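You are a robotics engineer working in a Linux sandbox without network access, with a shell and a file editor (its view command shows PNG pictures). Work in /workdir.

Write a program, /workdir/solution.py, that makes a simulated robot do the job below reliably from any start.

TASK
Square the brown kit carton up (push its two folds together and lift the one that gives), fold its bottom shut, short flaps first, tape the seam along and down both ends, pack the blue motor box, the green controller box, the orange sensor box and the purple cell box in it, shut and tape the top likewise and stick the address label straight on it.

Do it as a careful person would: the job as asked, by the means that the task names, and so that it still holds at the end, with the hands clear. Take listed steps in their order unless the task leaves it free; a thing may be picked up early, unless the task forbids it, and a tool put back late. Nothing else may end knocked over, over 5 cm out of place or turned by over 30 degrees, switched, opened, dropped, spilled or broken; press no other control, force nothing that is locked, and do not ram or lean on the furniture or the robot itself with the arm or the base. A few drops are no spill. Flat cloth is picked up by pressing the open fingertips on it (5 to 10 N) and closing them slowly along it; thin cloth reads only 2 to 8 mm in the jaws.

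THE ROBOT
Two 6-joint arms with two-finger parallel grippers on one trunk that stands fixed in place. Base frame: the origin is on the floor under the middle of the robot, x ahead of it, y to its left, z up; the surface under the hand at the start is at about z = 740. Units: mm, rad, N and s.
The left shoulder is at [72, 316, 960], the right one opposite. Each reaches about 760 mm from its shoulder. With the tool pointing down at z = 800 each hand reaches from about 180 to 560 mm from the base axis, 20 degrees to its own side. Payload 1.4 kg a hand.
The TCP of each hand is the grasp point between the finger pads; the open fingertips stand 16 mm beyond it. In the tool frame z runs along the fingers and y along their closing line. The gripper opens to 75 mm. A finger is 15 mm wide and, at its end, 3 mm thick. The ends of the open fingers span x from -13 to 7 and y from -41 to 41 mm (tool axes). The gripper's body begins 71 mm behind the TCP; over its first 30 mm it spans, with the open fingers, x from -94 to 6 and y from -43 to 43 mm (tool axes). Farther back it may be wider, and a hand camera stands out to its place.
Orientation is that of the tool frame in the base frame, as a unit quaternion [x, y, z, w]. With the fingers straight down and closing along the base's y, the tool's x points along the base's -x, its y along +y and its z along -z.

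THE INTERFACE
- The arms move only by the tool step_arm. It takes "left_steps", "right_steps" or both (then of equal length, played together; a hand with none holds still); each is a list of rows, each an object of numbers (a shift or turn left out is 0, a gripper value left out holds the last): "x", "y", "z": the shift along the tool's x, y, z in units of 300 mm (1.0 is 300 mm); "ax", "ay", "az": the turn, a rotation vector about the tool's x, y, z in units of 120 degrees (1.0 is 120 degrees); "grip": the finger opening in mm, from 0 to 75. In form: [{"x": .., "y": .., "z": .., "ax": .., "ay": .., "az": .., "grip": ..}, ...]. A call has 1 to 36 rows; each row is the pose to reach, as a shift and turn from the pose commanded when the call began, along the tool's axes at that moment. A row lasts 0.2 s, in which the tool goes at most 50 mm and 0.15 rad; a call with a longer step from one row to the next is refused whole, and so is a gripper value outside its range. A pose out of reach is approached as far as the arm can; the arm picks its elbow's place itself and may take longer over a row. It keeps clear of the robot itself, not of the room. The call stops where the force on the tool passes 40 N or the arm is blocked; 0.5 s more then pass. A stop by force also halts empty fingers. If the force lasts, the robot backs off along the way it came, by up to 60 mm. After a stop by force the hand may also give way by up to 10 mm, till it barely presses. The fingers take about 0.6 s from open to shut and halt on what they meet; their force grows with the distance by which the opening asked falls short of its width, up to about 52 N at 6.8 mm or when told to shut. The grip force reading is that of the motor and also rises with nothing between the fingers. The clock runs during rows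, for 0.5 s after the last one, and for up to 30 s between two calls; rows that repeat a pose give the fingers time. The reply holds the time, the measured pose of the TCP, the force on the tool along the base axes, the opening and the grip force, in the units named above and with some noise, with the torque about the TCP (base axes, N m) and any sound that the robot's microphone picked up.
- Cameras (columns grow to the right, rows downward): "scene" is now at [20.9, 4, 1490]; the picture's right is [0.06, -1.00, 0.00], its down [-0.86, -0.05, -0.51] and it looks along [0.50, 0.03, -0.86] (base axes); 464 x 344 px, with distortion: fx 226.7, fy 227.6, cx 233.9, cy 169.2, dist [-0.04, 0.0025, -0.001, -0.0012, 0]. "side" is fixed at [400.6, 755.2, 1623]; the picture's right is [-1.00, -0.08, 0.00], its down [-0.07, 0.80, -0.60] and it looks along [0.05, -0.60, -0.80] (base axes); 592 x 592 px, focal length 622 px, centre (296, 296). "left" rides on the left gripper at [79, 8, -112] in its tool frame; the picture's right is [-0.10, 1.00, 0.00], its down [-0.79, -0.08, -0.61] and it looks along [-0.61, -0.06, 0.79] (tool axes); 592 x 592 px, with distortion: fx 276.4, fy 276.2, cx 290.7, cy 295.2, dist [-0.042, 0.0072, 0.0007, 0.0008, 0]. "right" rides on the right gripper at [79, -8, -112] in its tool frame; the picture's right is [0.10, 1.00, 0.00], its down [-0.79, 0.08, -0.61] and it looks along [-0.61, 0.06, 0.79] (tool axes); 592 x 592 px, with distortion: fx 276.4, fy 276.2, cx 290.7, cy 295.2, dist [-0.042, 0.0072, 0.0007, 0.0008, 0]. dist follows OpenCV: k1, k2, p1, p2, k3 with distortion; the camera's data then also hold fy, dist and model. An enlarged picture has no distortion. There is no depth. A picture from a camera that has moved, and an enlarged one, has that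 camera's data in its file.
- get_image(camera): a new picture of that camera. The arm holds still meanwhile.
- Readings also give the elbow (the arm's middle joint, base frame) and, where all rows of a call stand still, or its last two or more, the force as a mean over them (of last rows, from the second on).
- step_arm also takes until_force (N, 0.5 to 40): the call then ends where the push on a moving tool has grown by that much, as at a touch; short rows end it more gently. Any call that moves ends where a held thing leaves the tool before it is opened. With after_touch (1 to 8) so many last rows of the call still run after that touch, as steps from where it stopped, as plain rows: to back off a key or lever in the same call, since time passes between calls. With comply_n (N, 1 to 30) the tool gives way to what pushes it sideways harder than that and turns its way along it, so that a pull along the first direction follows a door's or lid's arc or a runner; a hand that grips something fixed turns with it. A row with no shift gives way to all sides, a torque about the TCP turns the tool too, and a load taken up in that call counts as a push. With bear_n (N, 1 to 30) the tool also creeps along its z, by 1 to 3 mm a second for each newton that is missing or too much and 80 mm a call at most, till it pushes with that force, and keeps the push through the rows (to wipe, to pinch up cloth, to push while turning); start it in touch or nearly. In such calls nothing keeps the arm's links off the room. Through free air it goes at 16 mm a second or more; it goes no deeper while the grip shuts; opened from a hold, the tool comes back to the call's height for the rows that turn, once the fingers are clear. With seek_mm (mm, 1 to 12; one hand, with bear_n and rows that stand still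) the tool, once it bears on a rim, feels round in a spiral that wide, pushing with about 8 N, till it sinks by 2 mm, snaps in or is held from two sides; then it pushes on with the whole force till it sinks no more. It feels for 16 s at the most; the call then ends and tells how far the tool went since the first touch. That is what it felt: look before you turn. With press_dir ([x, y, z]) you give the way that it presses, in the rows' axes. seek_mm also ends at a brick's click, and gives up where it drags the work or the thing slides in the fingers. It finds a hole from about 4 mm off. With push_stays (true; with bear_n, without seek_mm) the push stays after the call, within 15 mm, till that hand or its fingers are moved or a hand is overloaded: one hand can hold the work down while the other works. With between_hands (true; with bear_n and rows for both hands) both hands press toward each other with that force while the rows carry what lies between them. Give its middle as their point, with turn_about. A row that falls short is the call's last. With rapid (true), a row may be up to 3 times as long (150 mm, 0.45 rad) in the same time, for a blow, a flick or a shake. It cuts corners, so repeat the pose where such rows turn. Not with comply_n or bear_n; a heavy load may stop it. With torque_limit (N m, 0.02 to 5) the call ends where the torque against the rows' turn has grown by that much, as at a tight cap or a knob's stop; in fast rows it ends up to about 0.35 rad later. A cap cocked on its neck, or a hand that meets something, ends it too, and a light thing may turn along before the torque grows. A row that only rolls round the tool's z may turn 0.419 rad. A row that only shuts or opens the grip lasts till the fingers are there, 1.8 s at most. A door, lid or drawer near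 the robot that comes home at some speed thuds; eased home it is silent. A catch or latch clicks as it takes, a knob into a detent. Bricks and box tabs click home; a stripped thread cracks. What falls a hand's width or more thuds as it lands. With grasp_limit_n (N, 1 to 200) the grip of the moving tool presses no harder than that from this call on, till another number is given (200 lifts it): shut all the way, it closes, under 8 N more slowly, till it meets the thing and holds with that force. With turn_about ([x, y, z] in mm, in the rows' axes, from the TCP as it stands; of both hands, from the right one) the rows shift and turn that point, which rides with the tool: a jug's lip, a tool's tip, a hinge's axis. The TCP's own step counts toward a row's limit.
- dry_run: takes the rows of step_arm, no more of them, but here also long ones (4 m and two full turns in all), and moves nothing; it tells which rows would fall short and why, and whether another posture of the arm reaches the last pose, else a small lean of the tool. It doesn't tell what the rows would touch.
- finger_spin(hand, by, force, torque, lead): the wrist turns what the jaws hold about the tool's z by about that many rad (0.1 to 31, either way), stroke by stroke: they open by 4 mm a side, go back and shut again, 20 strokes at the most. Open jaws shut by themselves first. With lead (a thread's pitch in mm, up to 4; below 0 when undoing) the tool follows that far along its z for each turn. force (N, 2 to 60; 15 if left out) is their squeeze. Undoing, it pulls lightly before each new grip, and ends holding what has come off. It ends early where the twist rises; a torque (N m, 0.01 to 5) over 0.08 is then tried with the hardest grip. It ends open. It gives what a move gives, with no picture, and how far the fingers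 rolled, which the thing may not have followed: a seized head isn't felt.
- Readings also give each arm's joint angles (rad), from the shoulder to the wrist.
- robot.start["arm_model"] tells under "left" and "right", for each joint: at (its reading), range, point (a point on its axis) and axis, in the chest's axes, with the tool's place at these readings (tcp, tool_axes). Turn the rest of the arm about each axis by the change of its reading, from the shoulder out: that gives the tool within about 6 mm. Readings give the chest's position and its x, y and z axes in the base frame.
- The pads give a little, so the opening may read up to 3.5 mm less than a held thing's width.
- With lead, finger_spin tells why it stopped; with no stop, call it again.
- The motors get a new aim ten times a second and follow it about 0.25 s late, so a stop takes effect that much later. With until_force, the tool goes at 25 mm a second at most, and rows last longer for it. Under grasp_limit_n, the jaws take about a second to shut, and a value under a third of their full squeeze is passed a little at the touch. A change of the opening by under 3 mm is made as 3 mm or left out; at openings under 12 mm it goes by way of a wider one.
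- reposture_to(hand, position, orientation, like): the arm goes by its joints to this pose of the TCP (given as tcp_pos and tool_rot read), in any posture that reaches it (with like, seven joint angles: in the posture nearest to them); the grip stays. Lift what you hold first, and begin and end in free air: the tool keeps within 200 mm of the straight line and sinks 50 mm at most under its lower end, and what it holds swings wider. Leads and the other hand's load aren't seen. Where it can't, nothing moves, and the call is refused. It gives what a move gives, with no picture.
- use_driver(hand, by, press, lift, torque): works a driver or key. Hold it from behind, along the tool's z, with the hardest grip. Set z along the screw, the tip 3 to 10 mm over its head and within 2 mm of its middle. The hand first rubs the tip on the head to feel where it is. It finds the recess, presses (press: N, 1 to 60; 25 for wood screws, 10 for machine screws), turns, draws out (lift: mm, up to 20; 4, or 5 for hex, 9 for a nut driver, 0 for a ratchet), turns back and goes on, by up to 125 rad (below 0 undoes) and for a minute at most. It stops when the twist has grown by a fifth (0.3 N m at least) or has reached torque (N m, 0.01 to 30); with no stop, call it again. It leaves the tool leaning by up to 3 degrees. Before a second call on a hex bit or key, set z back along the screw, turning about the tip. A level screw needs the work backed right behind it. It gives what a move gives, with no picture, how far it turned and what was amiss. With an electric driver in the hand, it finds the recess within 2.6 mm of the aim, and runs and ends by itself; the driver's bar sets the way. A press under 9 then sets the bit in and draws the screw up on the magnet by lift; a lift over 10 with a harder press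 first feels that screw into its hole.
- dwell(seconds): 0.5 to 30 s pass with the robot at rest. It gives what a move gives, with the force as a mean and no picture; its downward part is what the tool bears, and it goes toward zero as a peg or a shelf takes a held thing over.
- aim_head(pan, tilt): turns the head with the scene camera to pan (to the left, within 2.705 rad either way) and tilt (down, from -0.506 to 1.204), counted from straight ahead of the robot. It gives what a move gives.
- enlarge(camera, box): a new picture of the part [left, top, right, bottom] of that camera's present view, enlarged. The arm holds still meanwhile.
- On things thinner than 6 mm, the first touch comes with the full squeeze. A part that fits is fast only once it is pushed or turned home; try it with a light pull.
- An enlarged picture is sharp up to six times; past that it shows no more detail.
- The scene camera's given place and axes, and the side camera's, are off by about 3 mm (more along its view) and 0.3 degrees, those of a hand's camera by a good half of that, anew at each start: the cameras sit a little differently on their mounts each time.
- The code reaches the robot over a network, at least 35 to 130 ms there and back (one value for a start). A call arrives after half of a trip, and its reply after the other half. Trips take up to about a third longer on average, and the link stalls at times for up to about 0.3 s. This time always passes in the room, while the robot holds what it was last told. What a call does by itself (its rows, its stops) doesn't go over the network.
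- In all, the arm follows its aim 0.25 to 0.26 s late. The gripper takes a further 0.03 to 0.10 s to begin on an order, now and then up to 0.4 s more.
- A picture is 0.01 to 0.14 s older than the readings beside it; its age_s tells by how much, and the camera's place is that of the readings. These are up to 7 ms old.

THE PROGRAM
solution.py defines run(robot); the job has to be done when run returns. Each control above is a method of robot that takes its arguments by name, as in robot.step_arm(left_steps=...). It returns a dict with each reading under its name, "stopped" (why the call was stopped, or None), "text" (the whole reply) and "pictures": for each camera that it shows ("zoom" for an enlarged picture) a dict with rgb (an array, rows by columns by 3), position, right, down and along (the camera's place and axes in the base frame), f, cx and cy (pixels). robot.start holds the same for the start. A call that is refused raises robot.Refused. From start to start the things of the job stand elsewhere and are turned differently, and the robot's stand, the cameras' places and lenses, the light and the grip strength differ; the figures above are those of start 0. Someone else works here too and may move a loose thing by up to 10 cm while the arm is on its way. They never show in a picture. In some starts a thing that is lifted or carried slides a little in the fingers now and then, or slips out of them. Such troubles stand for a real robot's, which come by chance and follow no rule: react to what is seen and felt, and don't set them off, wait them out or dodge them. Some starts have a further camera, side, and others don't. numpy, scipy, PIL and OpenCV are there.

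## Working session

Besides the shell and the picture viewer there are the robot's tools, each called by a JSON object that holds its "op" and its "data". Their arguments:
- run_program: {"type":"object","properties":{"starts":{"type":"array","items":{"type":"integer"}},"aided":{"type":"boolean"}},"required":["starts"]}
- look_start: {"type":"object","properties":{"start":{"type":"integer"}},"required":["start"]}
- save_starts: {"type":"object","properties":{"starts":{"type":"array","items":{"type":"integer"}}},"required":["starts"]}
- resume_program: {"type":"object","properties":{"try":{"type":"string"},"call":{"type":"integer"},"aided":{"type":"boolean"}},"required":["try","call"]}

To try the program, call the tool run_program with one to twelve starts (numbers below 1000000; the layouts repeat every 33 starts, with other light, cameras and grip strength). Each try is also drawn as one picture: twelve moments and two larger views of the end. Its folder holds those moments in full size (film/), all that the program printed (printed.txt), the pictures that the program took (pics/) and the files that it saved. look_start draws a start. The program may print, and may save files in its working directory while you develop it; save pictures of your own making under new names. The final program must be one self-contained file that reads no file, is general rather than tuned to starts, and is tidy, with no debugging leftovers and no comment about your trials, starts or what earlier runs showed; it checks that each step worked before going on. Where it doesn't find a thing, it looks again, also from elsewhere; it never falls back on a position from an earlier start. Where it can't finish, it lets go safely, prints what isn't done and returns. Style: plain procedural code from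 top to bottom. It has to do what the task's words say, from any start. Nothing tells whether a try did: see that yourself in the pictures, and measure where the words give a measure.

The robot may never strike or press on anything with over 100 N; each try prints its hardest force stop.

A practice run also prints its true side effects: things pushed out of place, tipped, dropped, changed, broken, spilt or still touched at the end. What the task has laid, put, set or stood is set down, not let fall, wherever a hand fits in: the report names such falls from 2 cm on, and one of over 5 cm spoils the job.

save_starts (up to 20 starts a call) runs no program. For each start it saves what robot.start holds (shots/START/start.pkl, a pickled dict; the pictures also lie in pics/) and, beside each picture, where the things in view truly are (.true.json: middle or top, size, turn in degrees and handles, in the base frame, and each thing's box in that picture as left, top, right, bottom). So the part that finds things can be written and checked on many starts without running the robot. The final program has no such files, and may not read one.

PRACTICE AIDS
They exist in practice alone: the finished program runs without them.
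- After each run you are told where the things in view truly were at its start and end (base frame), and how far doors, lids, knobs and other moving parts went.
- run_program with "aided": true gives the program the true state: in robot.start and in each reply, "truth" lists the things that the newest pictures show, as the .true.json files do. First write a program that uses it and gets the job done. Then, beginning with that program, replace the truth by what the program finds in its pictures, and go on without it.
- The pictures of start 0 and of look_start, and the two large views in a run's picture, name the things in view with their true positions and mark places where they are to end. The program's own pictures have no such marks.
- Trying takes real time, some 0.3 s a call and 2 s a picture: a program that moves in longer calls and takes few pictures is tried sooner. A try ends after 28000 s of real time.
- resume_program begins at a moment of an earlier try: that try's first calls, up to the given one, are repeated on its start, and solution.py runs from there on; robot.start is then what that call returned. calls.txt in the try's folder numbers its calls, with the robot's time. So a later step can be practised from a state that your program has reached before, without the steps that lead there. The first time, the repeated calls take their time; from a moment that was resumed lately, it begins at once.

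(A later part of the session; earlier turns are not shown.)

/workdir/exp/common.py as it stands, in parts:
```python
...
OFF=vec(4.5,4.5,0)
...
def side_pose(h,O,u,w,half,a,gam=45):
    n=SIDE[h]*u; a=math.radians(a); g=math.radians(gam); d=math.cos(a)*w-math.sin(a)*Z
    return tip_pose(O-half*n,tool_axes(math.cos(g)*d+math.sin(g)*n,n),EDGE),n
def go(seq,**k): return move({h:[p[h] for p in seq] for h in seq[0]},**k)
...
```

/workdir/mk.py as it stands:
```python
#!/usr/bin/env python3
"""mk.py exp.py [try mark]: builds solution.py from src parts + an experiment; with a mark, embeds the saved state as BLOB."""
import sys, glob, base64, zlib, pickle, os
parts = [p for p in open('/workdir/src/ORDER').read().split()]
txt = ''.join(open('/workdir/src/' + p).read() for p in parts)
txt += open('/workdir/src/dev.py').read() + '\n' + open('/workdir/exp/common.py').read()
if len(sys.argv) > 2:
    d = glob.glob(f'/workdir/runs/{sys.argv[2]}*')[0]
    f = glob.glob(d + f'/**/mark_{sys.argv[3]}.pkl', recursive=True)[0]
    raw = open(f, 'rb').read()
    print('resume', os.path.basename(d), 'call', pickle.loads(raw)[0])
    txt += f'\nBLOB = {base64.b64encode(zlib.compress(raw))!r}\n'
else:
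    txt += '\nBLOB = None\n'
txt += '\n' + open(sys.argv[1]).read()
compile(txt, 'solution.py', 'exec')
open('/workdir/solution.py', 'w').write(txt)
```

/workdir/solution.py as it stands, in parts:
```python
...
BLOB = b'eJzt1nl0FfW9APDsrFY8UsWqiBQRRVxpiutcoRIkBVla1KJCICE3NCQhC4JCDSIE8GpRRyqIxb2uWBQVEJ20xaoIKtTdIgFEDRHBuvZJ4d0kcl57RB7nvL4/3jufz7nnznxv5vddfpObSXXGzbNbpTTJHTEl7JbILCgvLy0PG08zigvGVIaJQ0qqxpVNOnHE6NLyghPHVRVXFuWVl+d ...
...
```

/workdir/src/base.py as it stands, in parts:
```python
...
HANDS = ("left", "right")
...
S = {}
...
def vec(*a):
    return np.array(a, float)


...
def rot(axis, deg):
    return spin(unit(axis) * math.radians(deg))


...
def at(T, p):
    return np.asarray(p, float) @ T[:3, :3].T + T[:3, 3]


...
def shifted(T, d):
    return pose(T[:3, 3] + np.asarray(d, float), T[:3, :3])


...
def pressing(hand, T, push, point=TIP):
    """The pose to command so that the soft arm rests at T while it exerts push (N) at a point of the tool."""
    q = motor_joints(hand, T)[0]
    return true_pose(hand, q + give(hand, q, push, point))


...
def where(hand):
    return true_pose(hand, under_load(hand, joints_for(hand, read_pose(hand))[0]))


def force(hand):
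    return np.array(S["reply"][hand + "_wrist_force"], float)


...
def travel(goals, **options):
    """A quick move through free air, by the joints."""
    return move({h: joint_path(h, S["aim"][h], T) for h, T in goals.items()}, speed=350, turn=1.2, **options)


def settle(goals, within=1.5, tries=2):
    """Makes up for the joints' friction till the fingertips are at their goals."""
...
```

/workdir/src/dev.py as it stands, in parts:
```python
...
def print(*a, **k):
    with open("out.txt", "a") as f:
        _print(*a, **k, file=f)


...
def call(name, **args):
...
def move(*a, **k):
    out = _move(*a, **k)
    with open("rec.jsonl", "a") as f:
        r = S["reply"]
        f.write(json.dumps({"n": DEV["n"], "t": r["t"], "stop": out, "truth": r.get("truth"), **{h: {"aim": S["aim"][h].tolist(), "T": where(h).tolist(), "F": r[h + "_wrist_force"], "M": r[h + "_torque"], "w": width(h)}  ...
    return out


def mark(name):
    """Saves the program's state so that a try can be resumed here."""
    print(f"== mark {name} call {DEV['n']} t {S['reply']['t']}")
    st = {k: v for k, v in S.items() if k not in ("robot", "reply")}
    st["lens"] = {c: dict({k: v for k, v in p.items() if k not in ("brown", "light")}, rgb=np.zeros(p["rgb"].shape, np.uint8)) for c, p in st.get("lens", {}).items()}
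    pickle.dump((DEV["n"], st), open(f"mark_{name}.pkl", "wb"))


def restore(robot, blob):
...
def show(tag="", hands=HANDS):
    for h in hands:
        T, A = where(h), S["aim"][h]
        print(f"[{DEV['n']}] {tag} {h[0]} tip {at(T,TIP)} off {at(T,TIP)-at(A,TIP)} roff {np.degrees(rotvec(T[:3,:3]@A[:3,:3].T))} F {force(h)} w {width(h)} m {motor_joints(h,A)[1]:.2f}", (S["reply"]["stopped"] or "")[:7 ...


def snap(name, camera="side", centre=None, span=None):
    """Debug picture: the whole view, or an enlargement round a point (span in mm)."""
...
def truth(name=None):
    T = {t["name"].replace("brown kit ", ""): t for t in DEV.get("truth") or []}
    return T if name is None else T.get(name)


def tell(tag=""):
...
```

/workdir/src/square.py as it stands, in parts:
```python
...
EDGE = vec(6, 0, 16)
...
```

```bash
cd /workdir && for r in 030 031 032 033 034 035 036 037; do echo "=== $r"; python3 - <<EOF
import json,glob,numpy as np
np.set_printoptions(precision=0,suppress=True,linewidth=200)
f=glob.glob('runs/${r}_*/rec.jsonl')
if f:
  for l in open(f[0]):
    r=json.loads(l)
    if r['n']<88: continue
    L=np.array(r['left']['T']);R=np.array(r['right']['T'])
    e=np.array([6,0,16,1.])
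    print(r['n'],r['t'],(L@e)[:3],(R@e)[:3],'d %.0f'%np.linalg.norm(L@e-R@e),r['left']['F'],r['right']['F'],r['stop'])
EOF
done; cat runs/037*/calls.txt | tail -12
```

```text
=== 030
89 109.0 [459. 233. 899.] [ 457. -113.  899.] d 346 [3.6, 1.1, -2.0] [1.1, -0.7, 1.2] None
90 110.7 [459. 189. 854.] [459. -71. 852.] d 261 [1.6, 1.2, 0.8] [-0.5, -0.6, -3.5] None
91 111.5 [457. 187. 853.] [458. -69. 851.] d 256 [0.5, 0.3, 1.5] [0.5, -0.8, -0.9] None
92 112.3 [457. 187. 853.] [458. -69. 853.] d 256 [0.8, -0.2, 0.9] [0.7, -0.8, -1.0] None
93 113.8 [455. 170. 854.] [456. -53. 856.] d 223 [0.1, 6.7, -1.5] [1.6, -5.6, 0.3] None
95 115.7 [441. 150. 937.] [440. -30. 948.] d 180 [-0.4, -0.5, -1.2] [-0.1, 1.5, 1.9] None
97 119.3 [449. 140. 916.] [445. -37. 917.] d 178 [-3.4, -0.9, -0.6] [0.9, 0.6, 0.2] None
99 120.9 [449. 138. 887.] [449. -34. 896.] d 173 [1.1, 0.0, 0.6] [-0.3, -0.8, 1.5] None
100 123.2 [449. 213. 925.] [ 451. -111.  926.] d 324 [4.1, 0.0, -0.1] [4.6, -0.2, -0.4] None
=== 031
89 108.3 [460. 237. 904.] [ 459. -110.  904.] d 347 [2.7, 1.8, -1.6] [1.3, 0.0, 0.7] None
90 110.0 [458. 189. 840.] [469. -67. 856.] d 257 [2.3, 0.6, 1.9] [-3.2, -2.5, 5.7] None
91 110.8 [457. 188. 839.] [469. -65. 858.] d 254 [0.0, 0.4, -0.2] [-2.6, -3.3, 8.8] None
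92 111.6 [457. 188. 839.] [468. -64. 859.] d 253 [0.7, -0.1, 0.9] [-0.8, -3.0, 6.4] None
93 113.3 [454. 172. 839.] [465. -50. 856.] d 223 [-0.7, 5.5, -1.2] [1.9, -9.1, 2.1] None
95 114.7 [455. 172. 845.] [461. -50. 856.] d 223 [0.4, 7.5, -2.2] [-0.2, -8.9, -1.7] None
97 116.2 [455. 173. 854.] [461. -50. 861.] d 223 [0.7, 6.6, -1.4] [0.7, -6.8, -2.5] None
99 117.6 [456. 172. 869.] [458. -48. 869.] d 221 [1.2, 6.3, -2.0] [1.0, -5.7, -5.0] None
101 119.3 [455. 172. 890.] [457. -48. 889.] d 220 [0.1, 6.9, 0.4] [2.5, -6.8, -2.7] None
=== 032
89 108.6 [460. 226. 916.] [ 458. -100.  915.] d 326 [2.7, 1.4, -1.9] [3.0, 1.2, -3.1] None
90 110.0 [458. 190. 862.] [458. -65. 859.] d 255 [1.9, 0.2, 2.0] [-0.4, -0.4, 0.0] None
91 110.8 [457. 187. 859.] [457. -63. 859.] d 250 [-0.1, 0.4, -0.1] [-0.8, -0.6, 0.5] None
92 112.3 [456. 173. 860.] [455. -49. 862.] d 222 [-1.3, 5.6, 0.1] [1.1, -7.1, -1.8] None
94 114.6 [454. 172. 941.] [456. -49. 944.] d 221 [-0.6, 7.8, -0.1] [0.9, -6.7, -3.2] None
96 118.3 [470. 123. 920.] [467. -40. 921.] d 163 [-6.4, -0.5, -1.3] [-4.9, 0.4, 0.0] None
98 120.1 [479. 120. 906.] [475. -40. 907.] d 160 [0.4, 0.9, 4.1] [-4.3, -2.3, 4.8] None
100 122.9 [471. 202. 927.] [ 473. -122.  926.] d 323 [0.8, 0.0, 0.5] [2.8, 0.9, 0.6] None
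=== 033
89 109.3 [456. 215. 922.] [458. -91. 921.] d 306 [1.5, 1.2, 0.3] [2.7, -0.2, 0.2] None
90 110.9 [458. 189. 855.] [457. -65. 854.] d 254 [3.1, 0.2, 1.1] [-2.6, -0.5, 0.6] None
91 111.7 [456. 187. 853.] [457. -63. 851.] d 250 [0.0, 0.5, 0.4] [-0.8, -0.9, 0.4] None
92 112.5 [456. 187. 853.] [459. -63. 853.] d 250 [-0.2, 0.6, 1.3] [-3.6, -1.7, -1.0] None
93 114.1 [450. 153. 862.] [449. -28. 864.] d 181 [1.5, 1.8, -0.2] [3.3, 0.2, -1.7] None
94 115.4 [450. 149. 886.] [452. -25. 888.] d 174 [0.0, 0.3, -1.2] [2.1, -1.5, -2.0] None
96 119.2 [457. 215. 917.] [458. -92. 918.] d 307 [-1.3, 0.3, -1.3] [-0.7, -0.5, -0.4] None
98 121.7 [453. 282. 917.] [484. -45. 923.] d 329 [0.6, 0.7, 0.9] [1.2, 0.5, 0.7] None
99 123.1 [456. 246. 861.] [480.  -9. 866.] d 256 [1.4, 1.2, -0.9] [-1.4, -1.3, 2.3] None
100 124.0 [455. 242. 856.] [479.  -7. 860.] d 250 [-0.6, 0.9, 3.1] [-1.2, -0.6, 2.7] None
101 124.8 [454. 243. 856.] [479.  -6. 860.] d 250 [0.3, -0.5, -1.1] [0.4, -0.7, 0.2] None
102 126.2 [444. 213. 859.] [456.  25. 865.] d 189 [0.6, 1.1, -1.6] [-0.8, -0.6, -1.9] None
104 128.5 [441. 211. 942.] [454.  28. 949.] d 183 [-2.2, -0.2, 0.6] [-0.2, -0.2, -0.7] None
106 132.0 [466. 132. 915.] [460. -49. 917.] d 181 [-3.3, -0.7, 0.1] [-1.4, 0.0, -0.2] None
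108 133.7 [469. 132. 888.] [462. -49. 882.] d 181 [-1.4, -0.9, 3.1] [0.2, 0.9, 1.1] None
110 136.3 [470. 202. 924.] [ 471. -122.  927.] d 324 [4.9, 1.9, -0.5] [3.7, -0.7, -0.5] None
=== 034
89 108.7 [460. 225. 915.] [ 459. -100.  914.] d 326 [1.2, 1.5, -0.4] [3.2, 0.7, -2.7] None
90 110.1 [457. 190. 861.] [458. -65. 858.] d 255 [2.2, 0.3, 1.4] [-2.4, -0.8, 3.3] None
91 110.9 [457. 187. 857.] [458. -64. 858.] d 251 [-0.1, 0.4, -0.1] [0.0, -0.9, 1.1] None
92 111.7 [457. 187. 856.] [458. -64. 858.] d 251 [-0.1, -0.6, 0.5] [-1.1, -1.5, 0.9] None
93 113.1 [455. 173. 857.] [454. -49. 859.] d 222 [1.2, 7.1, -1.7] [1.4, -6.5, -1.0] None
95 115.3 [456. 173. 939.] [455. -49. 939.] d 221 [1.5, 5.4, -2.7] [-0.4, -8.0, -1.4] None
97 117.2 [456. 149. 945.] [454. -37. 950.] d 186 [-0.2, 0.4, 0.0] [-2.3, -1.1, -0.5] None
99 119.0 [463. 140. 936.] [462. -41. 936.] d 181 [-3.1, -0.8, -0.6] [-3.9, 0.9, -0.3] None
101 120.9 [466. 132. 917.] [463. -48. 920.] d 180 [-3.8, -0.9, 0.4] [-6.6, 0.4, 1.5] None
103 122.7 [478. 128. 917.] [473. -48. 916.] d 176 [-0.3, 0.6, 8.2] [-0.2, -0.6, 6.4] None
105 125.3 [470. 203. 926.] [ 472. -122.  927.] d 324 [2.1, 0.6, -1.4] [2.5, -0.5, -0.5] None
=== 035
89 108.5 [460. 226. 914.] [458. -99. 914.] d 326 [1.3, 1.3, -0.6] [2.1, 0.5, -1.1] None
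90 110.0 [458. 190. 855.] [460. -65. 859.] d 254 [2.0, 0.7, 2.7] [-0.3, -0.4, 2.8] None
91 110.8 [456. 187. 852.] [461. -64. 860.] d 252 [0.0, 0.4, -0.3] [-0.9, -1.4, 4.6] None
92 111.6 [456. 187. 852.] [462. -64. 860.] d 252 [0.7, -0.1, 0.8] [-0.8, -2.3, 4.4] None
93 113.3 [456. 173. 855.] [457. -49. 857.] d 222 [0.0, 6.4, 0.4] [2.4, -8.0, -0.8] None
94 115.1 [455. 173. 932.] [457. -49. 933.] d 222 [0.6, 7.1, -2.3] [-0.1, -6.8, -1.5] None
96 116.5 [455. 173. 932.] [457. -49. 933.] d 222 [0.7, 7.3, -1.5] [-0.7, -7.0, -1.7] None
98 118.0 [456. 173. 931.] [459. -48. 932.] d 222 [-3.2, 4.6, -0.6] [-0.6, -7.0, -1.3] None
100 119.4 [459. 174. 932.] [461. -48. 931.] d 221 [-1.0, 6.0, -2.1] [-1.2, -6.0, -2.0] None
102 120.8 [452. 156. 935.] [451. -31. 941.] d 187 [-0.3, -1.2, -1.1] [-1.0, 0.1, -1.0] None
=== 036
104 121.8 [447. 194. 942.] [450. -67. 946.] d 261 [-1.6, -0.5, -0.7] [1.7, 0.8, -1.7] None
105 123.3 [437. 216. 919.] [ 424. -103.  919.] d 320 [2.1, -0.2, 1.4] [2.4, 0.7, -2.4] None
106 124.7 [437. 181. 861.] [422. -68. 861.] d 249 [-0.1, 0.8, 1.2] [-1.1, -0.6, 2.8] None
107 125.5 [434. 179. 852.] [428. -68. 857.] d 247 [-1.0, 0.0, 0.7] [-0.6, 0.3, 2.6] None
108 126.5 [437. 179. 853.] [429. -69. 858.] d 248 [-0.2, 0.4, 0.4] [0.0, 2.0, -0.8] None
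109 127.9 [433. 166. 858.] [424. -55. 858.] d 222 [0.7, 8.3, 0.0] [0.1, -7.6, -1.0] None
111 130.1 [434. 166. 939.] [424. -55. 939.] d 221 [1.1, 7.0, -4.3] [1.5, -6.2, -3.1] None
113 132.0 [435. 143. 949.] [428. -37. 953.] d 180 [-2.0, -0.4, 0.7] [-5.5, -0.6, 0.0] None
115 133.9 [452. 135. 941.] [446. -42. 940.] d 177 [-3.3, -0.8, -0.3] [1.4, 0.8, -0.4] None
117 135.8 [462. 130. 922.] [456. -45. 924.] d 175 [-3.8, -1.0, 0.5] [-6.2, 0.8, -0.1] None
119 137.8 [469. 128. 905.] [467. -47. 916.] d 175 [-4.1, -0.3, 4.5] [-4.5, -2.1, 7.6] None
121 140.4 [464. 201. 929.] [ 464. -118.  931.] d 319 [3.9, 0.9, -0.6] [2.6, 0.1, 0.1] None
=== 037
96 116.3 [462. 176. 936.] [455. -45. 939.] d 221 [-1.9, 15.0, 0.1] [-0.8, -15.2, -0.8] None
97 117.5 [460. 175. 933.] [453. -46. 936.] d 221 [2.4, 15.3, 1.0] [-1.8, -14.0, -0.9] None
99 118.9 [459. 173. 934.] [454. -47. 935.] d 221 [-0.4, 13.8, -4.1] [-1.9, -14.2, -2.0] None
101 120.4 [438. 132. 943.] [432. -19. 948.] d 150 [-1.3, -1.3, -0.5] [2.4, 1.1, -1.5] None
91 110.8 s step_arm
92 111.6 s step_arm
93 113.3 s step_arm
94 115.1 s step_arm
95 115.2 s enlarge
96 116.3 s step_arm
97 117.5 s step_arm
98 117.6 s enlarge
99 118.9 s step_arm
100 119.0 s enlarge
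101 120.4 s step_arm
102 120.5 s enlarge
```

```bash
cd /workdir && cat > exp/r1.py <<'EOF'
def run(robot):
    restore(robot,BLOB); S['flaps']={}
    def d(): return round(float(np.linalg.norm(at(where('left'),EDGE)-at(where('right'),EDGE))),1)
    for k in range(8):
        call('dwell',seconds=1.5); snap('dw',centre=vec(450,60,900),span=420)
        T=truth(); print(S['reply']['t'],d(),force('left'),force('right'),[T[n]['centre'] for n in ('carton left wall','carton right wall','carton back wall') if n in T])
        if d()<205: return
    A={h:S['aim'][h] for h in HANDS}
    for dv in ((-20,0,0),(20,0,10),(0,20,0),(0,-20,0),(0,0,0)):
        move({h:shifted(A[h],dv) for h in HANDS},speed=60); snap('tr',centre=vec(450,60,900),span=420)
        T=truth(); print(dv,S['reply']['t'],d(),force('left'),force('right'),[T[n]['centre'] for n in ('carton left wall','carton right wall','carton back wall') if n in T])
        if d()<205: return
EOF
./mk.py exp/r1.py 035 up
```

```text
resume 035_start45 call 95
```

{"op": "resume_program", "data": {"try": "035_start45", "call": 95, "aided": true}}

```text
start 45: the program ran to its end; ended at 143 s after 26 calls; force stops 0; side effects: kit carton right is still touched; kit carton left is still touched; picture: runs/040_start45/film.png
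truly, at the start (base frame, mm): brown kit carton middle [479.0, 34.0, 742.0], turned -90.0 degrees; blue motor box middle [431.0, 501.0, 762.0], turned -42.0 degrees; brown kit carton inside top [435.0, 34.0, 818.0], turned -90.0 degrees; green controller box middle [499.0, 429.0, 759.0], turned -49.0 degrees; orange sensor box middle [354.0, 425.0, 760.0], turned -51.0 degrees; purple cell box middle [424.0, 353.0, 759.0], turned -40.0 degrees; address label middle [529.0, -450.0, 815.0], turned -90.0 degrees; red tape gun middle [476.0, -295.0, 769.0], turned 0.0 degrees; label feeder middle [555.0, -450.0, 777.0], turned -90.0 degrees; brown kit carton right bottom flap middle [394.0, -151.0, 744.0], turned to -0.0 degrees (shut 90.0, open 0.0); order board middle [425.0, 425.0, 744.0], turned -45.0 degrees; brown kit carton back bottom flap middle [390.0, -116.0, 751.0], turned to 0.0 degrees (shut 90.0, open 0.0); brown kit carton right wall middle [479.0, -151.0, 744.0], turned to 2.0 degrees (shut 90.0, open 0.0); brown kit carton back wall middle [479.0, -116.0, 751.0], turned to 178.0 degrees (shut 90.0, open 0.0); brown kit carton back top flap middle [568.0, -116.0, 751.0], turned to 0.0 degrees (shut 90.0, open 0.0)
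truly, at the end (base frame, mm): brown kit carton middle [454.0, 59.0, 822.0], turned -89.0 degrees; blue motor box middle [431.0, 501.0, 762.0], turned -42.0 degrees; green controller box middle [499.0, 429.0, 759.0], turned -49.0 degrees; orange sensor box middle [354.0, 425.0, 760.0], turned -51.0 degrees; purple cell box middle [424.0, 353.0, 759.0], turned -40.0 degrees; address label middle [529.0, -450.0, 815.0], turned -90.0 degrees; brown kit carton left wall middle [452.0, 171.0, 899.0], turned to 89.9 degrees (shut 90.0, open 0.0); brown kit carton right wall middle [457.0, -53.0, 899.0], turned to 89.9 degrees (shut 90.0, open 0.0); brown kit carton right bottom flap middle [372.0, -55.0, 899.0], turned to -0.0 degrees (shut 90.0, open 0.0); brown kit carton left bottom flap middle [367.0, 169.0, 900.0], turned to 0.0 degrees (shut 90.0, open 0.0); brown kit carton left top flap middle [536.0, 172.0, 899.0], turned to 1.2 degrees (shut 90.0, open 0.0); brown kit carton right top flap middle [542.0, -50.0, 898.0], turned to 1.0 degrees (shut 90.0, open 0.0); brown kit carton back wall middle [455.0, 59.0, 976.0], turned to 90.1 degrees (shut 90.0, open 0.0); brown kit carton back bottom flap middle [366.0, 57.0, 976.0], turned to 0.0 degrees (shut 90.0, open 0.0); brown kit carton back top flap middle [544.0, 61.0, 975.0], turned to 0.0 degrees (shut 90.0, open 0.0); brown kit carton front bottom flap middle [365.0, 57.0, 822.0], turned to 0.1 degrees (shut 90.0, open 0.0)
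truly, parts that move: brown kit carton right bottom flap turns from 90 (shut) to 0 (open) degrees: -0 at the start, -0 to -0 on the way, -0 at the end; brown kit carton back bottom flap turns from 90 (shut) to 0 (open) degrees: 0 at the start, 0 to 0 on the way, 0 at the end; brown kit carton right wall turns from 90 (shut) to 0 (open) degrees: 2 at the start, 2 to 89.9 on the way, 89.9 at the end; brown kit carton back wall turns from 90 (shut) to 0 (open) degrees: 178 at the start, 90.1 to 178 on the way, 90.1 at the end; brown kit carton back top flap turns from 90 (shut) to 0 (open) degrees: 0 at the start, 0 to 0 on the way, 0 at the end; brown kit carton left wall turns from 90 (shut) to 0 (open) degrees: 89.7 at the start, 88.8 to 89.9 on the way, 89.9 at the end; brown kit carton left top flap turns from 90 (shut) to 0 (open) degrees: 1.2 at the start, 1.2 to 1.2 on the way, 1.2 at the end; brown kit carton left bottom flap turns from 90 (shut) to 0 (open) degrees: 0 at the start, 0 to 0 on the way, 0 at the end
```

```bash
cd /workdir && cat runs/040*/out.txt
```

```text
117.3 221.7 [-0.2  6.5 -1.4] [ 0.5 -6.9 -1.6] [[452.0, 172.0, 897.0], [460.0, -52.0, 895.0], [457.0, 59.0, 973.0]]
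119.9 221.7 [ 0.2  7.2 -1.7] [ 0.9 -7.5 -1.2] [[452.0, 172.0, 897.0], [460.0, -52.0, 895.0], [457.0, 59.0, 973.0]]
122.4 221.7 [ 0.2  6.2 -1.8] [ 0.  -7.4 -0.8] [[452.0, 172.0, 897.0], [460.0, -52.0, 895.0], [457.0, 59.0, 973.0]]
124.9 221.6 [-1.1  6.8 -1.8] [ 1.9 -6.2 -2.8] [[452.0, 172.0, 897.0], [460.0, -52.0, 895.0], [457.0, 59.0, 973.0]]
127.4 221.7 [ 0.6  6.5 -1.5] [ 0.  -6.6 -0.5] [[452.0, 172.0, 897.0], [460.0, -51.0, 895.0], [457.0, 59.0, 973.0]]
129.9 221.7 [-0.5  6.  -1.7] [ 0.1 -6.4 -1.2] [[452.0, 172.0, 897.0], [460.0, -51.0, 895.0], [457.0, 59.0, 973.0]]
132.5 221.7 [ 0.8  7.6 -1.2] [ 0.4 -6.4 -1. ] [[452.0, 172.0, 897.0], [460.0, -51.0, 896.0], [457.0, 59.0, 973.0]]
135.0 221.7 [ 0.6  6.2 -1. ] [ 0.5 -7.  -1.6] [[452.0, 172.0, 897.0], [460.0, -51.0, 896.0], [457.0, 59.0, 973.0]]
(-20, 0, 0) 136.4 221.6 [ 2.3  7.  -1.6] [ 3.4 -7.2 -2.9] [[435.0, 173.0, 897.0], [440.0, -51.0, 896.0], [439.0, 60.0, 974.0]]
(20, 0, 10) 138.2 221.7 [-2.1  7.4 -0.1] [-2.5 -6.3  0.4] [[470.0, 174.0, 910.0], [478.0, -50.0, 910.0], [474.0, 61.0, 987.0]]
(0, 20, 0) 139.9 221.9 [ 3.4  7.1 -3.1] [ 0.1 -7.1  0.2] [[453.0, 192.0, 898.0], [460.0, -31.0, 900.0], [457.0, 80.0, 975.0]]
(0, -20, 0) 141.7 221.9 [0.5 7.5 0.5] [ 1.3 -5.4 -1.9] [[453.0, 154.0, 899.0], [460.0, -70.0, 897.0], [457.0, 41.0, 975.0]]
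(0, 0, 0) 143.2 221.6 [-2.2  6.6 -0.1] [-4.2 -7.   2.6] [[452.0, 171.0, 899.0], [457.0, -53.0, 899.0], [455.0, 59.0, 976.0]]
```

View /workdir/runs/039_start45/film.png

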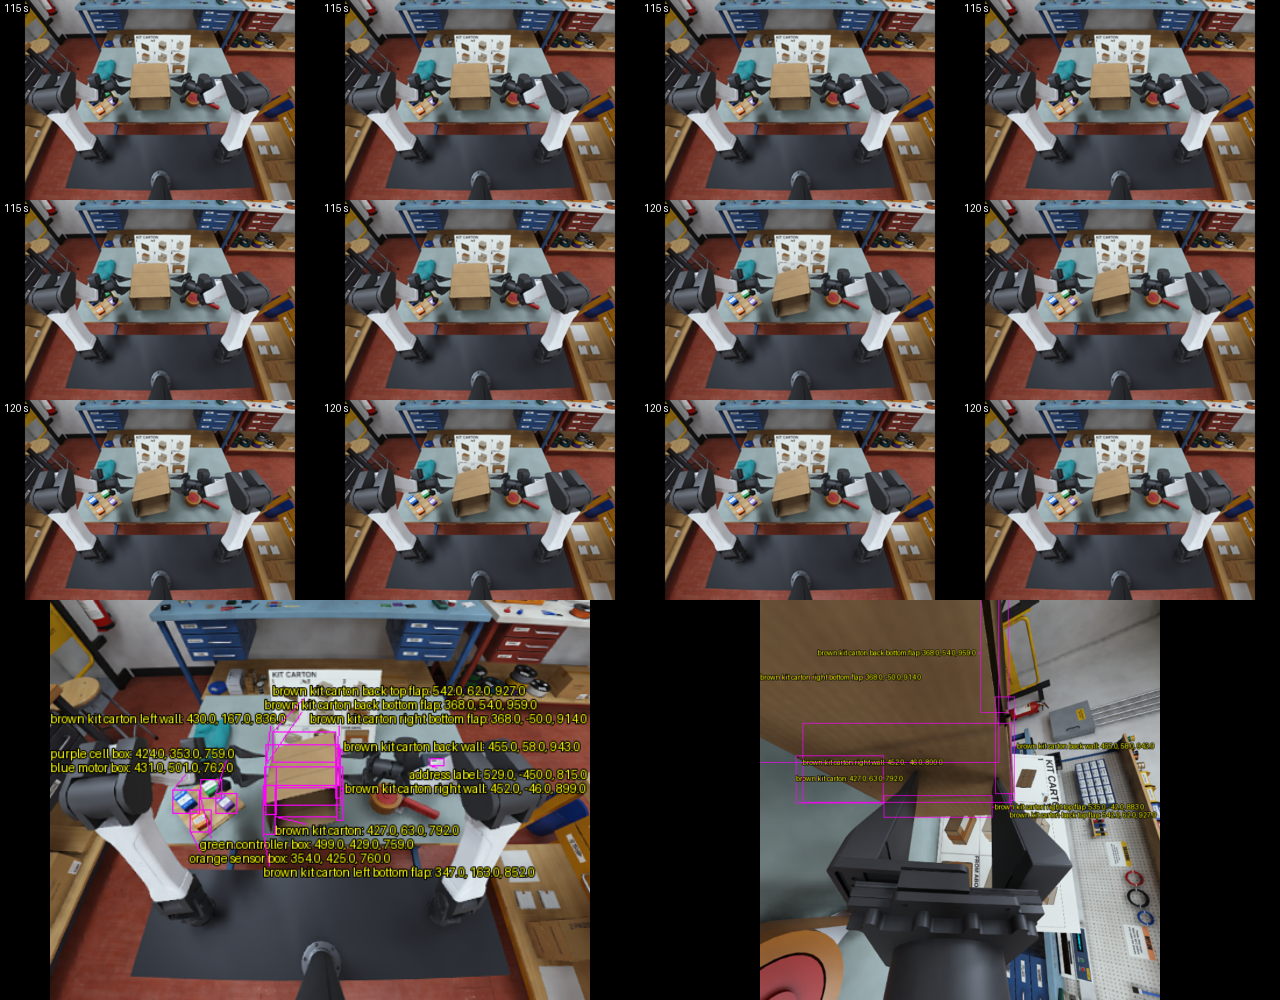

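```bash
cd /workdir && ls runs/039_start45/film runs/039_start45/pics; cat runs/039_start45/calls.txt | tail -4
```

```text
runs/039_start45/film:
00_115s.png
01_115s.png
02_115s.png
03_115s.png
04_115s.png
05_115s.png
06_120s.png
07_120s.png
08_120s.png
09_120s.png
10_120s.png
11_120s.png

runs/039_start45/pics:
130_zoom.json
130_zoom.png
132_zoom.json
132_zoom.png
99 118.9 s step_arm
100 119.0 s enlarge
101 119.9 s step_arm
102 120.0 s enlarge
```

```bash
cd /workdir && cat runs/035*/out.txt | cut -c1-230; sed -n '/^def run/,$p' runs/035*/solution.py; python3 - <<'EOF'
import json,glob
for l in open(glob.glob('/workdir/runs/035_*/rec.jsonl')[0]):
    r=json.loads(l)
    if r['n']>=94: print(r['n'],r['left']['M'],r['right']['M'],r['left']['F'],r['right']['F'])
EOF
grep -h "^#10[12]" runs/035*/log.txt | cut -c1-1500
```

```text
[93] squeezed l tip [462.5 178.6 852.3] off [15.3 17.7 -0.8] roff [ 1.4 -1.3  4.6] F [0.  6.4 0.4] w 59.8 m 0.31 
[93] squeezed r tip [463.4 -54.3 855.1] off [ 17.7 -20.4  -2.3] roff [-0.7 -0.6 -5.3] F [ 2.4 -8.  -0.8] w 59.8 m 0.24 
[94] up l tip [462.  178.1 929.3] off [14.  17.5 -7. ] roff [1.7 0.2 5.2] F [ 0.6  7.1 -2.3] w 59.8 m 0.42 
[94] up r tip [463.9 -54.5 930.6] off [ 18.  -21.1 -11.4] roff [-1.5  1.  -5.6] F [-0.1 -6.8 -1.5] w 59.8 m 0.38 
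[95]  carton ([455.0, 61.0, 819.0], -88.0, 1) bw=90.3 ltf=1.2 lw=89.7 rtf=1.0 rw=89.7
== mark up call 95 t 115.1
[96] t0 l tip [462.  178.1 929.3] off [14.  17.5 -7. ] roff [1.7 0.2 5.2] F [ 0.7  7.3 -1.5] w 59.8 m 0.42 
[96] t0 r tip [463.9 -54.5 930.6] off [ 18.  -21.1 -11.4] roff [-1.4  1.  -5.6] F [-0.7 -7.  -1.7] w 59.8 m 0.38 
[97]  carton ([455.0, 61.0, 819.0], -88.0, 1) bw=90.3 ltf=1.2 lw=89.7 rtf=1.0 rw=89.7
[98] t4 l tip [462.9 179.  928.5] off [12.7 18.5 -8.1] roff [1.8 0.2 5.1] F [-3.2  4.6 -0.6] w 59.8 m 0.43 
[98] t4 r tip [465.5 -53.9 929. ] off [ 17.4 -20.7 -13.2] roff [-1.9  1.1 -5.7] F [-0.6 -7.  -1.3] w 59.8 m 0.37 
[99]  carton ([449.0, 61.0, 819.0], -88.0, 5) bw=89.7 ltf=1.2 lw=90.4 rtf=1.0 rw=90.4
[100] t8 l tip [465.2 179.  928.7] off [12.8 18.9 -8. ] roff [2.  0.  4.8] F [-1.   6.  -2.1] w 59.8 m 0.43 
[100] t8 r tip [467.2 -53.4 927.5] off [ 16.9 -20.5 -14.7] roff [-2.   1.1 -5.8] F [-1.2 -6.  -2. ] w 59.8 m 0.35 
[101]  carton ([443.0, 62.0, 819.0], -88.0, 9) bw=89.6 ltf=1.2 lw=90.4 rtf=1.0 rw=90.4
[102] t14 l tip [457.9 161.3 931.1] off [ 2.3  1.4 -5.4] roff [1.2 0.3 1.2] F [-0.3 -1.2 -1.1] w 59.8 m 0.44 
[102] t14 r tip [457.5 -35.9 937.1] off [ 4.  -3.3 -4.8] roff [-0.8 -0.1 -1.1] F [-1.   0.1 -1. ] w 59.8 m 0.33 
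[103]  carton ([428.0, 50.0, 742.0], -92.0, 0) bw=91.9 ltf=1.2 lw=88.1 rw=88.1
def run(robot):
    restore(robot,BLOB)
    O=vec(453,58,740+78)+OFF; u=-Y; w=X; half=113.5
    def P(up,f,out=0,lift=0,t=0,gam=52):
        r={}
        for h in HANDS:
            T,n=side_pose(h,O+up*Z+rot(Y,t)@(30*Z),u,w,half+out,20+t,gam); r[h]=pressing(h,T,f*n+lift*Z,EDGE)
        return r
    travel(P(70,0,50),grips={h:60 for h in HANDS})
    go([P(5,0,30),P(5,0,12)],speed=120); settle(P(5,0,12))
    go([P(5,0),P(5,8)],speed=70); show('squeezed')
    go([P(85,8,0,0.7)],speed=80); show('up'); snap('up',centre=O+80*Z,span=500); tell()
    mark('up')
    for t in (0,4,8,14,20,30,45):
        go([P(85,8,0,0.7,t)],speed=50,turn=0.3); show(f't{t}'); snap(f't{t}',centre=O+80*Z,span=500); tell()
        if truth('carton')['centre'][2]<760: break
94 [0.06, -0.06, 0.0] [-0.06, -0.08, -0.02] [0.6, 7.1, -2.3] [-0.1, -6.8, -1.5]
96 [0.08, -0.03, 0.03] [-0.07, -0.07, -0.01] [0.7, 7.3, -1.5] [-0.7, -7.0, -1.7]
98 [0.08, -0.02, 0.13] [-0.07, -0.05, -0.04] [-3.2, 4.6, -0.6] [-0.6, -7.0, -1.3]
100 [0.08, -0.03, -0.02] [-0.08, -0.09, -0.01] [-1.0, 6.0, -2.1] [-1.2, -6.0, -2.0]
102 [0.02, -0.06, 0.06] [-0.02, -0.07, -0.03] [-0.3, -1.2, -1.1] [-1.0, 0.1, -1.0]
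#101 enlarge {'camera': 'side', 'box': [154, 93, 440, 379]} real 67.8 stopped=None | 2.07 times; it has an f, cx and cy of its own
#102 step_arm {'left_steps': 2, 'right_steps': 2} real 72.9 stopped=None | t: 120.8 | left_tcp_pos: [444.2, 166.6, 938.6] | left_tool_rot: [-0.367, 0.724, -0.583, 0.032] | left_wrist_force: [-0.3, -1.2, -1.1] | left_torque: [0.02, -0.06, 0.06] | left_width: 59.8 | left_finger_force: 0.0 | left_joint angles: [-0.084, 0.354, 0.0, 2.295, -0.414, 0.539, 1.393] | right_tcp_pos: [457.4, -50.5, 931.0] | right_tool_rot: [0.385, 0.722, 0.574, -0.001] | right_wrist_force: [-1.0, 0.1, -1.0] | right_torque: [-0.02, -0.07, -0.03] | right_width: 59.8 | right_finger_force: 0.0 | right_joint angles: [0.241, 0.463, 0.0, 2.22, -0.616, 0.794, 1.698] | left joints allow a turn about the tool's z of: [3.491, -0.524] | right joints allow a turn about the tool's z of: [0.349, -3.84]
```

```bash
cd /workdir && cat > exp/r2.py <<'EOF'
def run(robot):
    restore(robot,BLOB); S['flaps']={}
    O=vec(453,58,740+78)+OFF; u=-Y; w=X; half=113.5
    def d(): return round(float(np.linalg.norm(at(where('left'),EDGE)-at(where('right'),EDGE))),1)
    def P(up,f,out=0,lift=0,t=0,gam=52):
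        r={}
        for h in HANDS:
            T,n=side_pose(h,O+up*Z+rot(Y,t)@(30*Z),u,w,half+out,20+t,gam); r[h]=pressing(h,T,f*n+lift*Z,EDGE)
        return r
    for up,t in ((105,0),(130,0),(160,0),(50,0),(50,8),(50,12),(50,14),(50,16),(55,20),(60,25),(70,30),(80,45)):
        go([P(up,8,0,0.7,t)],speed=80,turn=0.4); snap('tr',centre=vec(450,60,900),span=460)
        T=truth(); print(up,t,S['reply']['t'],d(),force('left'),force('right'),[T[n]['centre'] for n in ('carton left wall','carton right wall','carton back wall') if n in T],T['carton']['tilt'] if 'carton' in T else '')
        if d()<205: return
EOF
./mk.py exp/r2.py 035 up
```

```text
resume 035_start45 call 95
```

{"op": "resume_program", "data": {"try": "035_start45", "call": 95, "aided": true}}

```text
start 45: the program ran to its end; ended at 133 s after 24 calls; force stops 0; side effects: none; picture: runs/041_start45/film.png
truly, at the start (base frame, mm): brown kit carton middle [479.0, 34.0, 742.0], turned -90.0 degrees; blue motor box middle [431.0, 501.0, 762.0], turned -42.0 degrees; brown kit carton inside top [435.0, 34.0, 818.0], turned -90.0 degrees; green controller box middle [499.0, 429.0, 759.0], turned -49.0 degrees; orange sensor box middle [354.0, 425.0, 760.0], turned -51.0 degrees; purple cell box middle [424.0, 353.0, 759.0], turned -40.0 degrees; address label middle [529.0, -450.0, 815.0], turned -90.0 degrees; red tape gun middle [476.0, -295.0, 769.0], turned 0.0 degrees; label feeder middle [555.0, -450.0, 777.0], turned -90.0 degrees; brown kit carton right bottom flap middle [394.0, -151.0, 744.0], turned to -0.0 degrees (shut 90.0, open 0.0); order board middle [425.0, 425.0, 744.0], turned -45.0 degrees; brown kit carton back bottom flap middle [390.0,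 -116.0, 751.0], turned to 0.0 degrees (shut 90.0, open 0.0); brown kit carton right wall middle [479.0, -151.0, 744.0], turned to 2.0 degrees (shut 90.0, open 0.0); brown kit carton back wall middle [479.0, -116.0, 751.0], turned to 178.0 degrees (shut 90.0, open 0.0); brown kit carton back top flap middle [568.0, -116.0, 751.0], turned to 0.0 degrees (shut 90.0, open 0.0)
truly, at the end (base frame, mm): brown kit carton middle [434.0, 56.0, 742.0], turned -90.0 degrees; blue motor box middle [431.0, 501.0, 762.0], turned -42.0 degrees; green controller box middle [499.0, 429.0, 759.0], turned -49.0 degrees; orange sensor box middle [354.0, 425.0, 760.0], turned -51.0 degrees; purple cell box middle [424.0, 353.0, 759.0], turned -40.0 degrees; address label middle [529.0, -450.0, 815.0], turned -90.0 degrees; brown kit carton back wall middle [434.0, 49.0, 895.0], turned to 92.7 degrees (shut 90.0, open 0.0); brown kit carton left wall middle [434.0, 164.0, 819.0], turned to 87.3 degrees (shut 90.0, open 0.0); brown kit carton right wall middle [434.0, -59.0, 819.0], turned to 87.3 degrees (shut 90.0, open 0.0); brown kit carton back top flap middle [523.0, 49.0, 895.0], turned to 0.1 degrees (shut 90.0, open 0.0); brown kit carton left top flap middle [519.0, 164.0, 819.0], turned to 1.2 degrees (shut 90.0, open 0.0); brown kit carton right top flap middle [519.0, -59.0, 818.0], turned to 1.0 degrees (shut 90.0, open 0.0); brown kit carton back bottom flap middle [345.0, 49.0, 895.0], turned to 0.1 degrees (shut 90.0, open 0.0); brown kit carton left bottom flap middle [349.0, 164.0, 819.0], turned to 0.0 degrees (shut 90.0, open 0.0); brown kit carton right bottom flap middle [349.0, -59.0, 818.0], turned to -0.0 degrees (shut 90.0, open 0.0); brown kit carton front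 bottom flap middle [345.0, 56.0, 743.0], turned to 1.2 degrees (shut 90.0, open 0.0)
truly, parts that move: brown kit carton right bottom flap turns from 90 (shut) to 0 (open) degrees: -0 at the start, -0 to -0 on the way, -0 at the end; brown kit carton back bottom flap turns from 90 (shut) to 0 (open) degrees: 0 at the start, 0 to 0.1 on the way, 0.1 at the end; brown kit carton right wall turns from 90 (shut) to 0 (open) degrees: 2 at the start, 2 to 92.5 on the way, 87.3 at the end; brown kit carton back wall turns from 90 (shut) to 0 (open) degrees: 178 at the start, 87.5 to 178 on the way, 92.7 at the end; brown kit carton back top flap turns from 90 (shut) to 0 (open) degrees: 0 at the start, 0 to 0.1 on the way, 0.1 at the end; brown kit carton left wall turns from 90 (shut) to 0 (open) degrees: 89.7 at the start, 87.3 to 92.5 on the way, 87.3 at the end; brown kit carton left top flap turns from 90 (shut) to 0 (open) degrees: 1.2 at the start, 1.2 to 1.2 on the way, 1.2 at the end; brown kit carton left bottom flap turns from 90 (shut) to 0 (open) degrees: 0 at the start, 0 to 0 on the way, 0 at the end
```

```bash
cd /workdir && cat runs/041*/out.txt
```

```text
105 0 116.3 221.8 [ 0.1  7.2 -2. ] [-0.1 -6.6 -3.8] [[451.0, 172.0, 917.0], [460.0, -52.0, 915.0], [457.0, 59.0, 993.0]] 1
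130 0 117.7 221.5 [ 0.4  5.8 -1.8] [-0.1 -6.4 -2.3] [[452.0, 172.0, 941.0], [460.0, -52.0, 940.0], [457.0, 59.0, 1017.0]] 1
160 0 119.2 221.3 [ 0.3  6.5 -2.7] [-0.9 -7.9 -0.6] [[450.0, 172.0, 972.0], [461.0, -51.0, 970.0], [456.0, 59.0, 1048.0]] 1
50 0 121.6 221.5 [0.8 7.9 2.4] [ 1.4 -7.9  1.6] [[453.0, 172.0, 866.0], [461.0, -51.0, 866.0], [457.0, 60.0, 943.0]] 0
50 8 123.0 222.3 [-0.7  6.2 -2.1] [-0.4 -6.3 -1.2] [[450.0, 173.0, 863.0], [457.0, -51.0, 859.0], [465.0, 60.0, 937.0]] 9
50 12 124.3 221.2 [ 0.4  7.5 -2.1] [-1.7 -7.3 -1.1] [[435.0, 171.0, 819.0], [434.0, -53.0, 819.0], [435.0, 62.0, 895.0]] 0
50 14 125.7 221.1 [-0.2  7.3 -1. ] [ 1.8 -7.7 -2. ] [[435.0, 171.0, 819.0], [434.0, -53.0, 819.0], [435.0, 62.0, 895.0]] 0
50 16 127.0 221.1 [-0.7  6.7 -1.2] [ 0.5 -6.6 -0.9] [[435.0, 171.0, 819.0], [434.0, -53.0, 819.0], [435.0, 62.0, 895.0]] 0
55 20 128.4 221.0 [-1.   7.7 -0.6] [-3.4 -7.6  1.8] [[435.0, 171.0, 819.0], [434.0, -53.0, 819.0], [435.0, 63.0, 895.0]] 0
60 25 129.8 220.8 [-0.4  8.1 -1.8] [-0.8 -7.7 -1.7] [[435.0, 171.0, 819.0], [434.0, -53.0, 819.0], [435.0, 62.0, 895.0]] 0
70 30 131.2 218.3 [-0.3  5.5 -1.3] [-2.5 -5.2  0.5] [[434.0, 170.0, 819.0], [434.0, -53.0, 819.0], [434.0, 61.0, 895.0]] 0
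80 45 133.1 185.2 [-3.3 -0.6 -0.4] [-5.1 -0.3  0.1] [[434.0, 164.0, 819.0], [434.0, -59.0, 819.0], [434.0, 49.0, 895.0]] 0
```

```bash
cd /workdir && cat > exp/r3.py <<'EOF'
def run(robot):
    restore(robot,BLOB); S['flaps']={}
    O=vec(453,58,740+78)+OFF; u=-Y; w=X; half=113.5
    def d(): return round(float(np.linalg.norm(at(where('left'),EDGE)-at(where('right'),EDGE))),1)
    def P(up,f,out=0,lift=0,t=0,gam=52,da=0):
        r={}
        a=math.radians(t); h0=127.5*math.sin(a)+78.5*math.cos(a)-78.5
        for h in HANDS:
            T,n=side_pose(h,O+(up+h0)*Z+vec(-t/4,-t/4,0)+rot(Y,t)@(30*Z),u,w,half+out,20+t+da,gam); r[h]=pressing(h,T,f*n+lift*Z,EDGE)
        return r
    travel(P(70,0,50),grips={h:60 for h in HANDS})
    go([P(5,0,30),P(5,0,12)],speed=120); settle(P(5,0,12))
    go([P(5,0),P(5,8)],speed=70); show('squeezed')
    for t in (8,16,25,40,55,70,90):
        go([P(2,8,0,0.3,t)],speed=80,turn=0.4); snap('tr',centre=vec(450,60,900),span=460)
        T=truth(); print(t,S['reply']['t'],d(),force('left'),force('right'),[T[n]['centre'] for n in ('carton left wall','carton right wall','carton back wall') if n in T],T['carton']['tilt'] if 'carton' in T else '')
        if d()<205: return
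    go([P(0,0,0,0,90),P(0,0,20,0,90,da=-5),P(70,0,50,0,90,da=-25)],speed=100); snap('fr'); tell()
    mark('stand')
EOF
./mk.py exp/r3.py 030 lying
```

```text
resume 030_start45 call 88
```

{"op": "resume_program", "data": {"try": "030_start45", "call": 88, "aided": true}}

```text
start 45: the program ran to its end; ended at 121 s after 15 calls; force stops 0; side effects: none; picture: runs/042_start45/film.png
truly, at the start (base frame, mm): brown kit carton middle [479.0, 34.0, 742.0], turned -90.0 degrees; blue motor box middle [431.0, 501.0, 762.0], turned -42.0 degrees; brown kit carton inside top [435.0, 34.0, 818.0], turned -90.0 degrees; green controller box middle [499.0, 429.0, 759.0], turned -49.0 degrees; orange sensor box middle [354.0, 425.0, 760.0], turned -51.0 degrees; purple cell box middle [424.0, 353.0, 759.0], turned -40.0 degrees; address label middle [529.0, -450.0, 815.0], turned -90.0 degrees; red tape gun middle [476.0, -295.0, 769.0], turned 0.0 degrees; label feeder middle [555.0, -450.0, 777.0], turned -90.0 degrees; brown kit carton right bottom flap middle [394.0, -151.0, 744.0], turned to -0.0 degrees (shut 90.0, open 0.0); order board middle [425.0, 425.0, 744.0], turned -45.0 degrees; brown kit carton back bottom flap middle [390.0, -116.0, 751.0], turned to 0.0 degrees (shut 90.0, open 0.0); brown kit carton right wall middle [479.0, -151.0, 744.0], turned to 2.0 degrees (shut 90.0, open 0.0); brown kit carton back wall middle [479.0, -116.0, 751.0], turned to 178.0 degrees (shut 90.0, open 0.0); brown kit carton back top flap middle [568.0, -116.0, 751.0], turned to 0.0 degrees (shut 90.0, open 0.0)
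truly, at the end (base frame, mm): brown kit carton middle [433.0, 99.0, 742.0], turned -89.0 degrees; blue motor box middle [431.0, 501.0, 762.0], turned -42.0 degrees; green controller box middle [499.0, 429.0, 759.0], turned -49.0 degrees; orange sensor box middle [354.0, 425.0, 760.0], turned -51.0 degrees; purple cell box middle [424.0, 353.0, 759.0], turned -40.0 degrees; address label middle [529.0, -450.0, 815.0], turned -90.0 degrees; brown kit carton back wall middle [433.0, 55.0, 889.0], turned to 107.1 degrees (shut 90.0, open 0.0); brown kit carton left wall middle [432.0, 189.0, 816.0], turned to 72.9 degrees (shut 90.0, open 0.0); brown kit carton right wall middle [435.0, -35.0, 815.0], turned to 72.9 degrees (shut 90.0, open 0.0); brown kit carton back top flap middle [522.0, 56.0, 889.0], turned to 0.1 degrees (shut 90.0, open 0.0); brown kit carton left top flap middle [517.0, 189.0, 816.0], turned to 1.2 degrees (shut 90.0, open 0.0); brown kit carton right top flap middle [519.0, -33.0, 815.0], turned to 1.0 degrees (shut 90.0, open 0.0); brown kit carton left bottom flap middle [347.0, 188.0, 816.0], turned to -0.0 degrees (shut 90.0, open 0.0); brown kit carton back bottom flap middle [345.0, 54.0, 889.0], turned to 0.2 degrees (shut 90.0, open 0.0); brown kit carton right bottom flap middle [350.0, -36.0, 815.0], turned to -0.0 degrees (shut 90.0, open 0.0); brown kit carton front top flap middle [522.0, 100.0, 742.0], turned to 1.0 degrees (shut 90.0, open 0.0)
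truly, parts that move: brown kit carton right bottom flap turns from 90 (shut) to 0 (open) degrees: -0 at the start, -0 to -0 on the way, -0 at the end; brown kit carton back bottom flap turns from 90 (shut) to 0 (open) degrees: 0 at the start, 0 to 0.2 on the way, 0.2 at the end; brown kit carton right wall turns from 90 (shut) to 0 (open) degrees: 2 at the start, 2 to 89.4 on the way, 72.9 at the end; brown kit carton back wall turns from 90 (shut) to 0 (open) degrees: 178 at the start, 90.6 to 178 on the way, 107.1 at the end; brown kit carton back top flap turns from 90 (shut) to 0 (open) degrees: 0 at the start, 0 to 0.1 on the way, 0.1 at the end; brown kit carton left wall turns from 90 (shut) to 0 (open) degrees: 78.9 at the start, 71.8 to 89.4 on the way, 72.9 at the end; brown kit carton right top flap turns from 90 (shut) to 0 (open) degrees: 1 at the start, 1 to 1 on the way, 1 at the end; brown kit carton left top flap turns from 90 (shut) to 0 (open) degrees: 1.2 at the start, 1.2 to 1.2 on the way, 1.2 at the end
```

```bash
cd /workdir && cat runs/042*/out.txt
```

```text
[93] squeezed l tip [462.1 178.6 851.1] off [14.9 17.7 -1.9] roff [ 1.4 -0.7  4.6] F [-0.5  6.2  1.3] w 60.0 m 0.31 
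[93] squeezed r tip [462.8 -54.4 853. ] off [ 17.1 -20.5  -4.4] roff [-0.9 -0.3 -5.2] F [ 0.3 -8.   1.7] w 59.8 m 0.24 
8 114.3 222.1 [-2.   6.7  0.3] [-1.1 -6.2 -1.6] [[451.0, 171.0, 832.0], [458.0, -52.0, 832.0], [465.0, 59.0, 908.0]] 8
16 115.8 221.8 [ 1.1  6.8 -2. ] [-1.2 -6.5 -1.8] [[443.0, 170.0, 819.0], [440.0, -54.0, 819.0], [442.0, 57.0, 895.0]] 0
25 117.1 221.0 [-0.3  5.8 -1.4] [-0.6 -5.3 -2.9] [[443.0, 168.0, 819.0], [440.0, -56.0, 819.0], [442.0, 53.0, 895.0]] 0
40 119.0 210.6 [ 3.2  6.2 -1. ] [-0.4 -4.4 -1.4] [[439.0, 176.0, 817.0], [444.0, -47.0, 838.0], [442.0, 49.0, 903.0]] 6
55 120.9 186.3 [-2.8 -0.9 -0.2] [-2.5 -0.5  0. ] [[432.0, 189.0, 816.0], [435.0, -35.0, 815.0], [433.0, 55.0, 889.0]] 0
```

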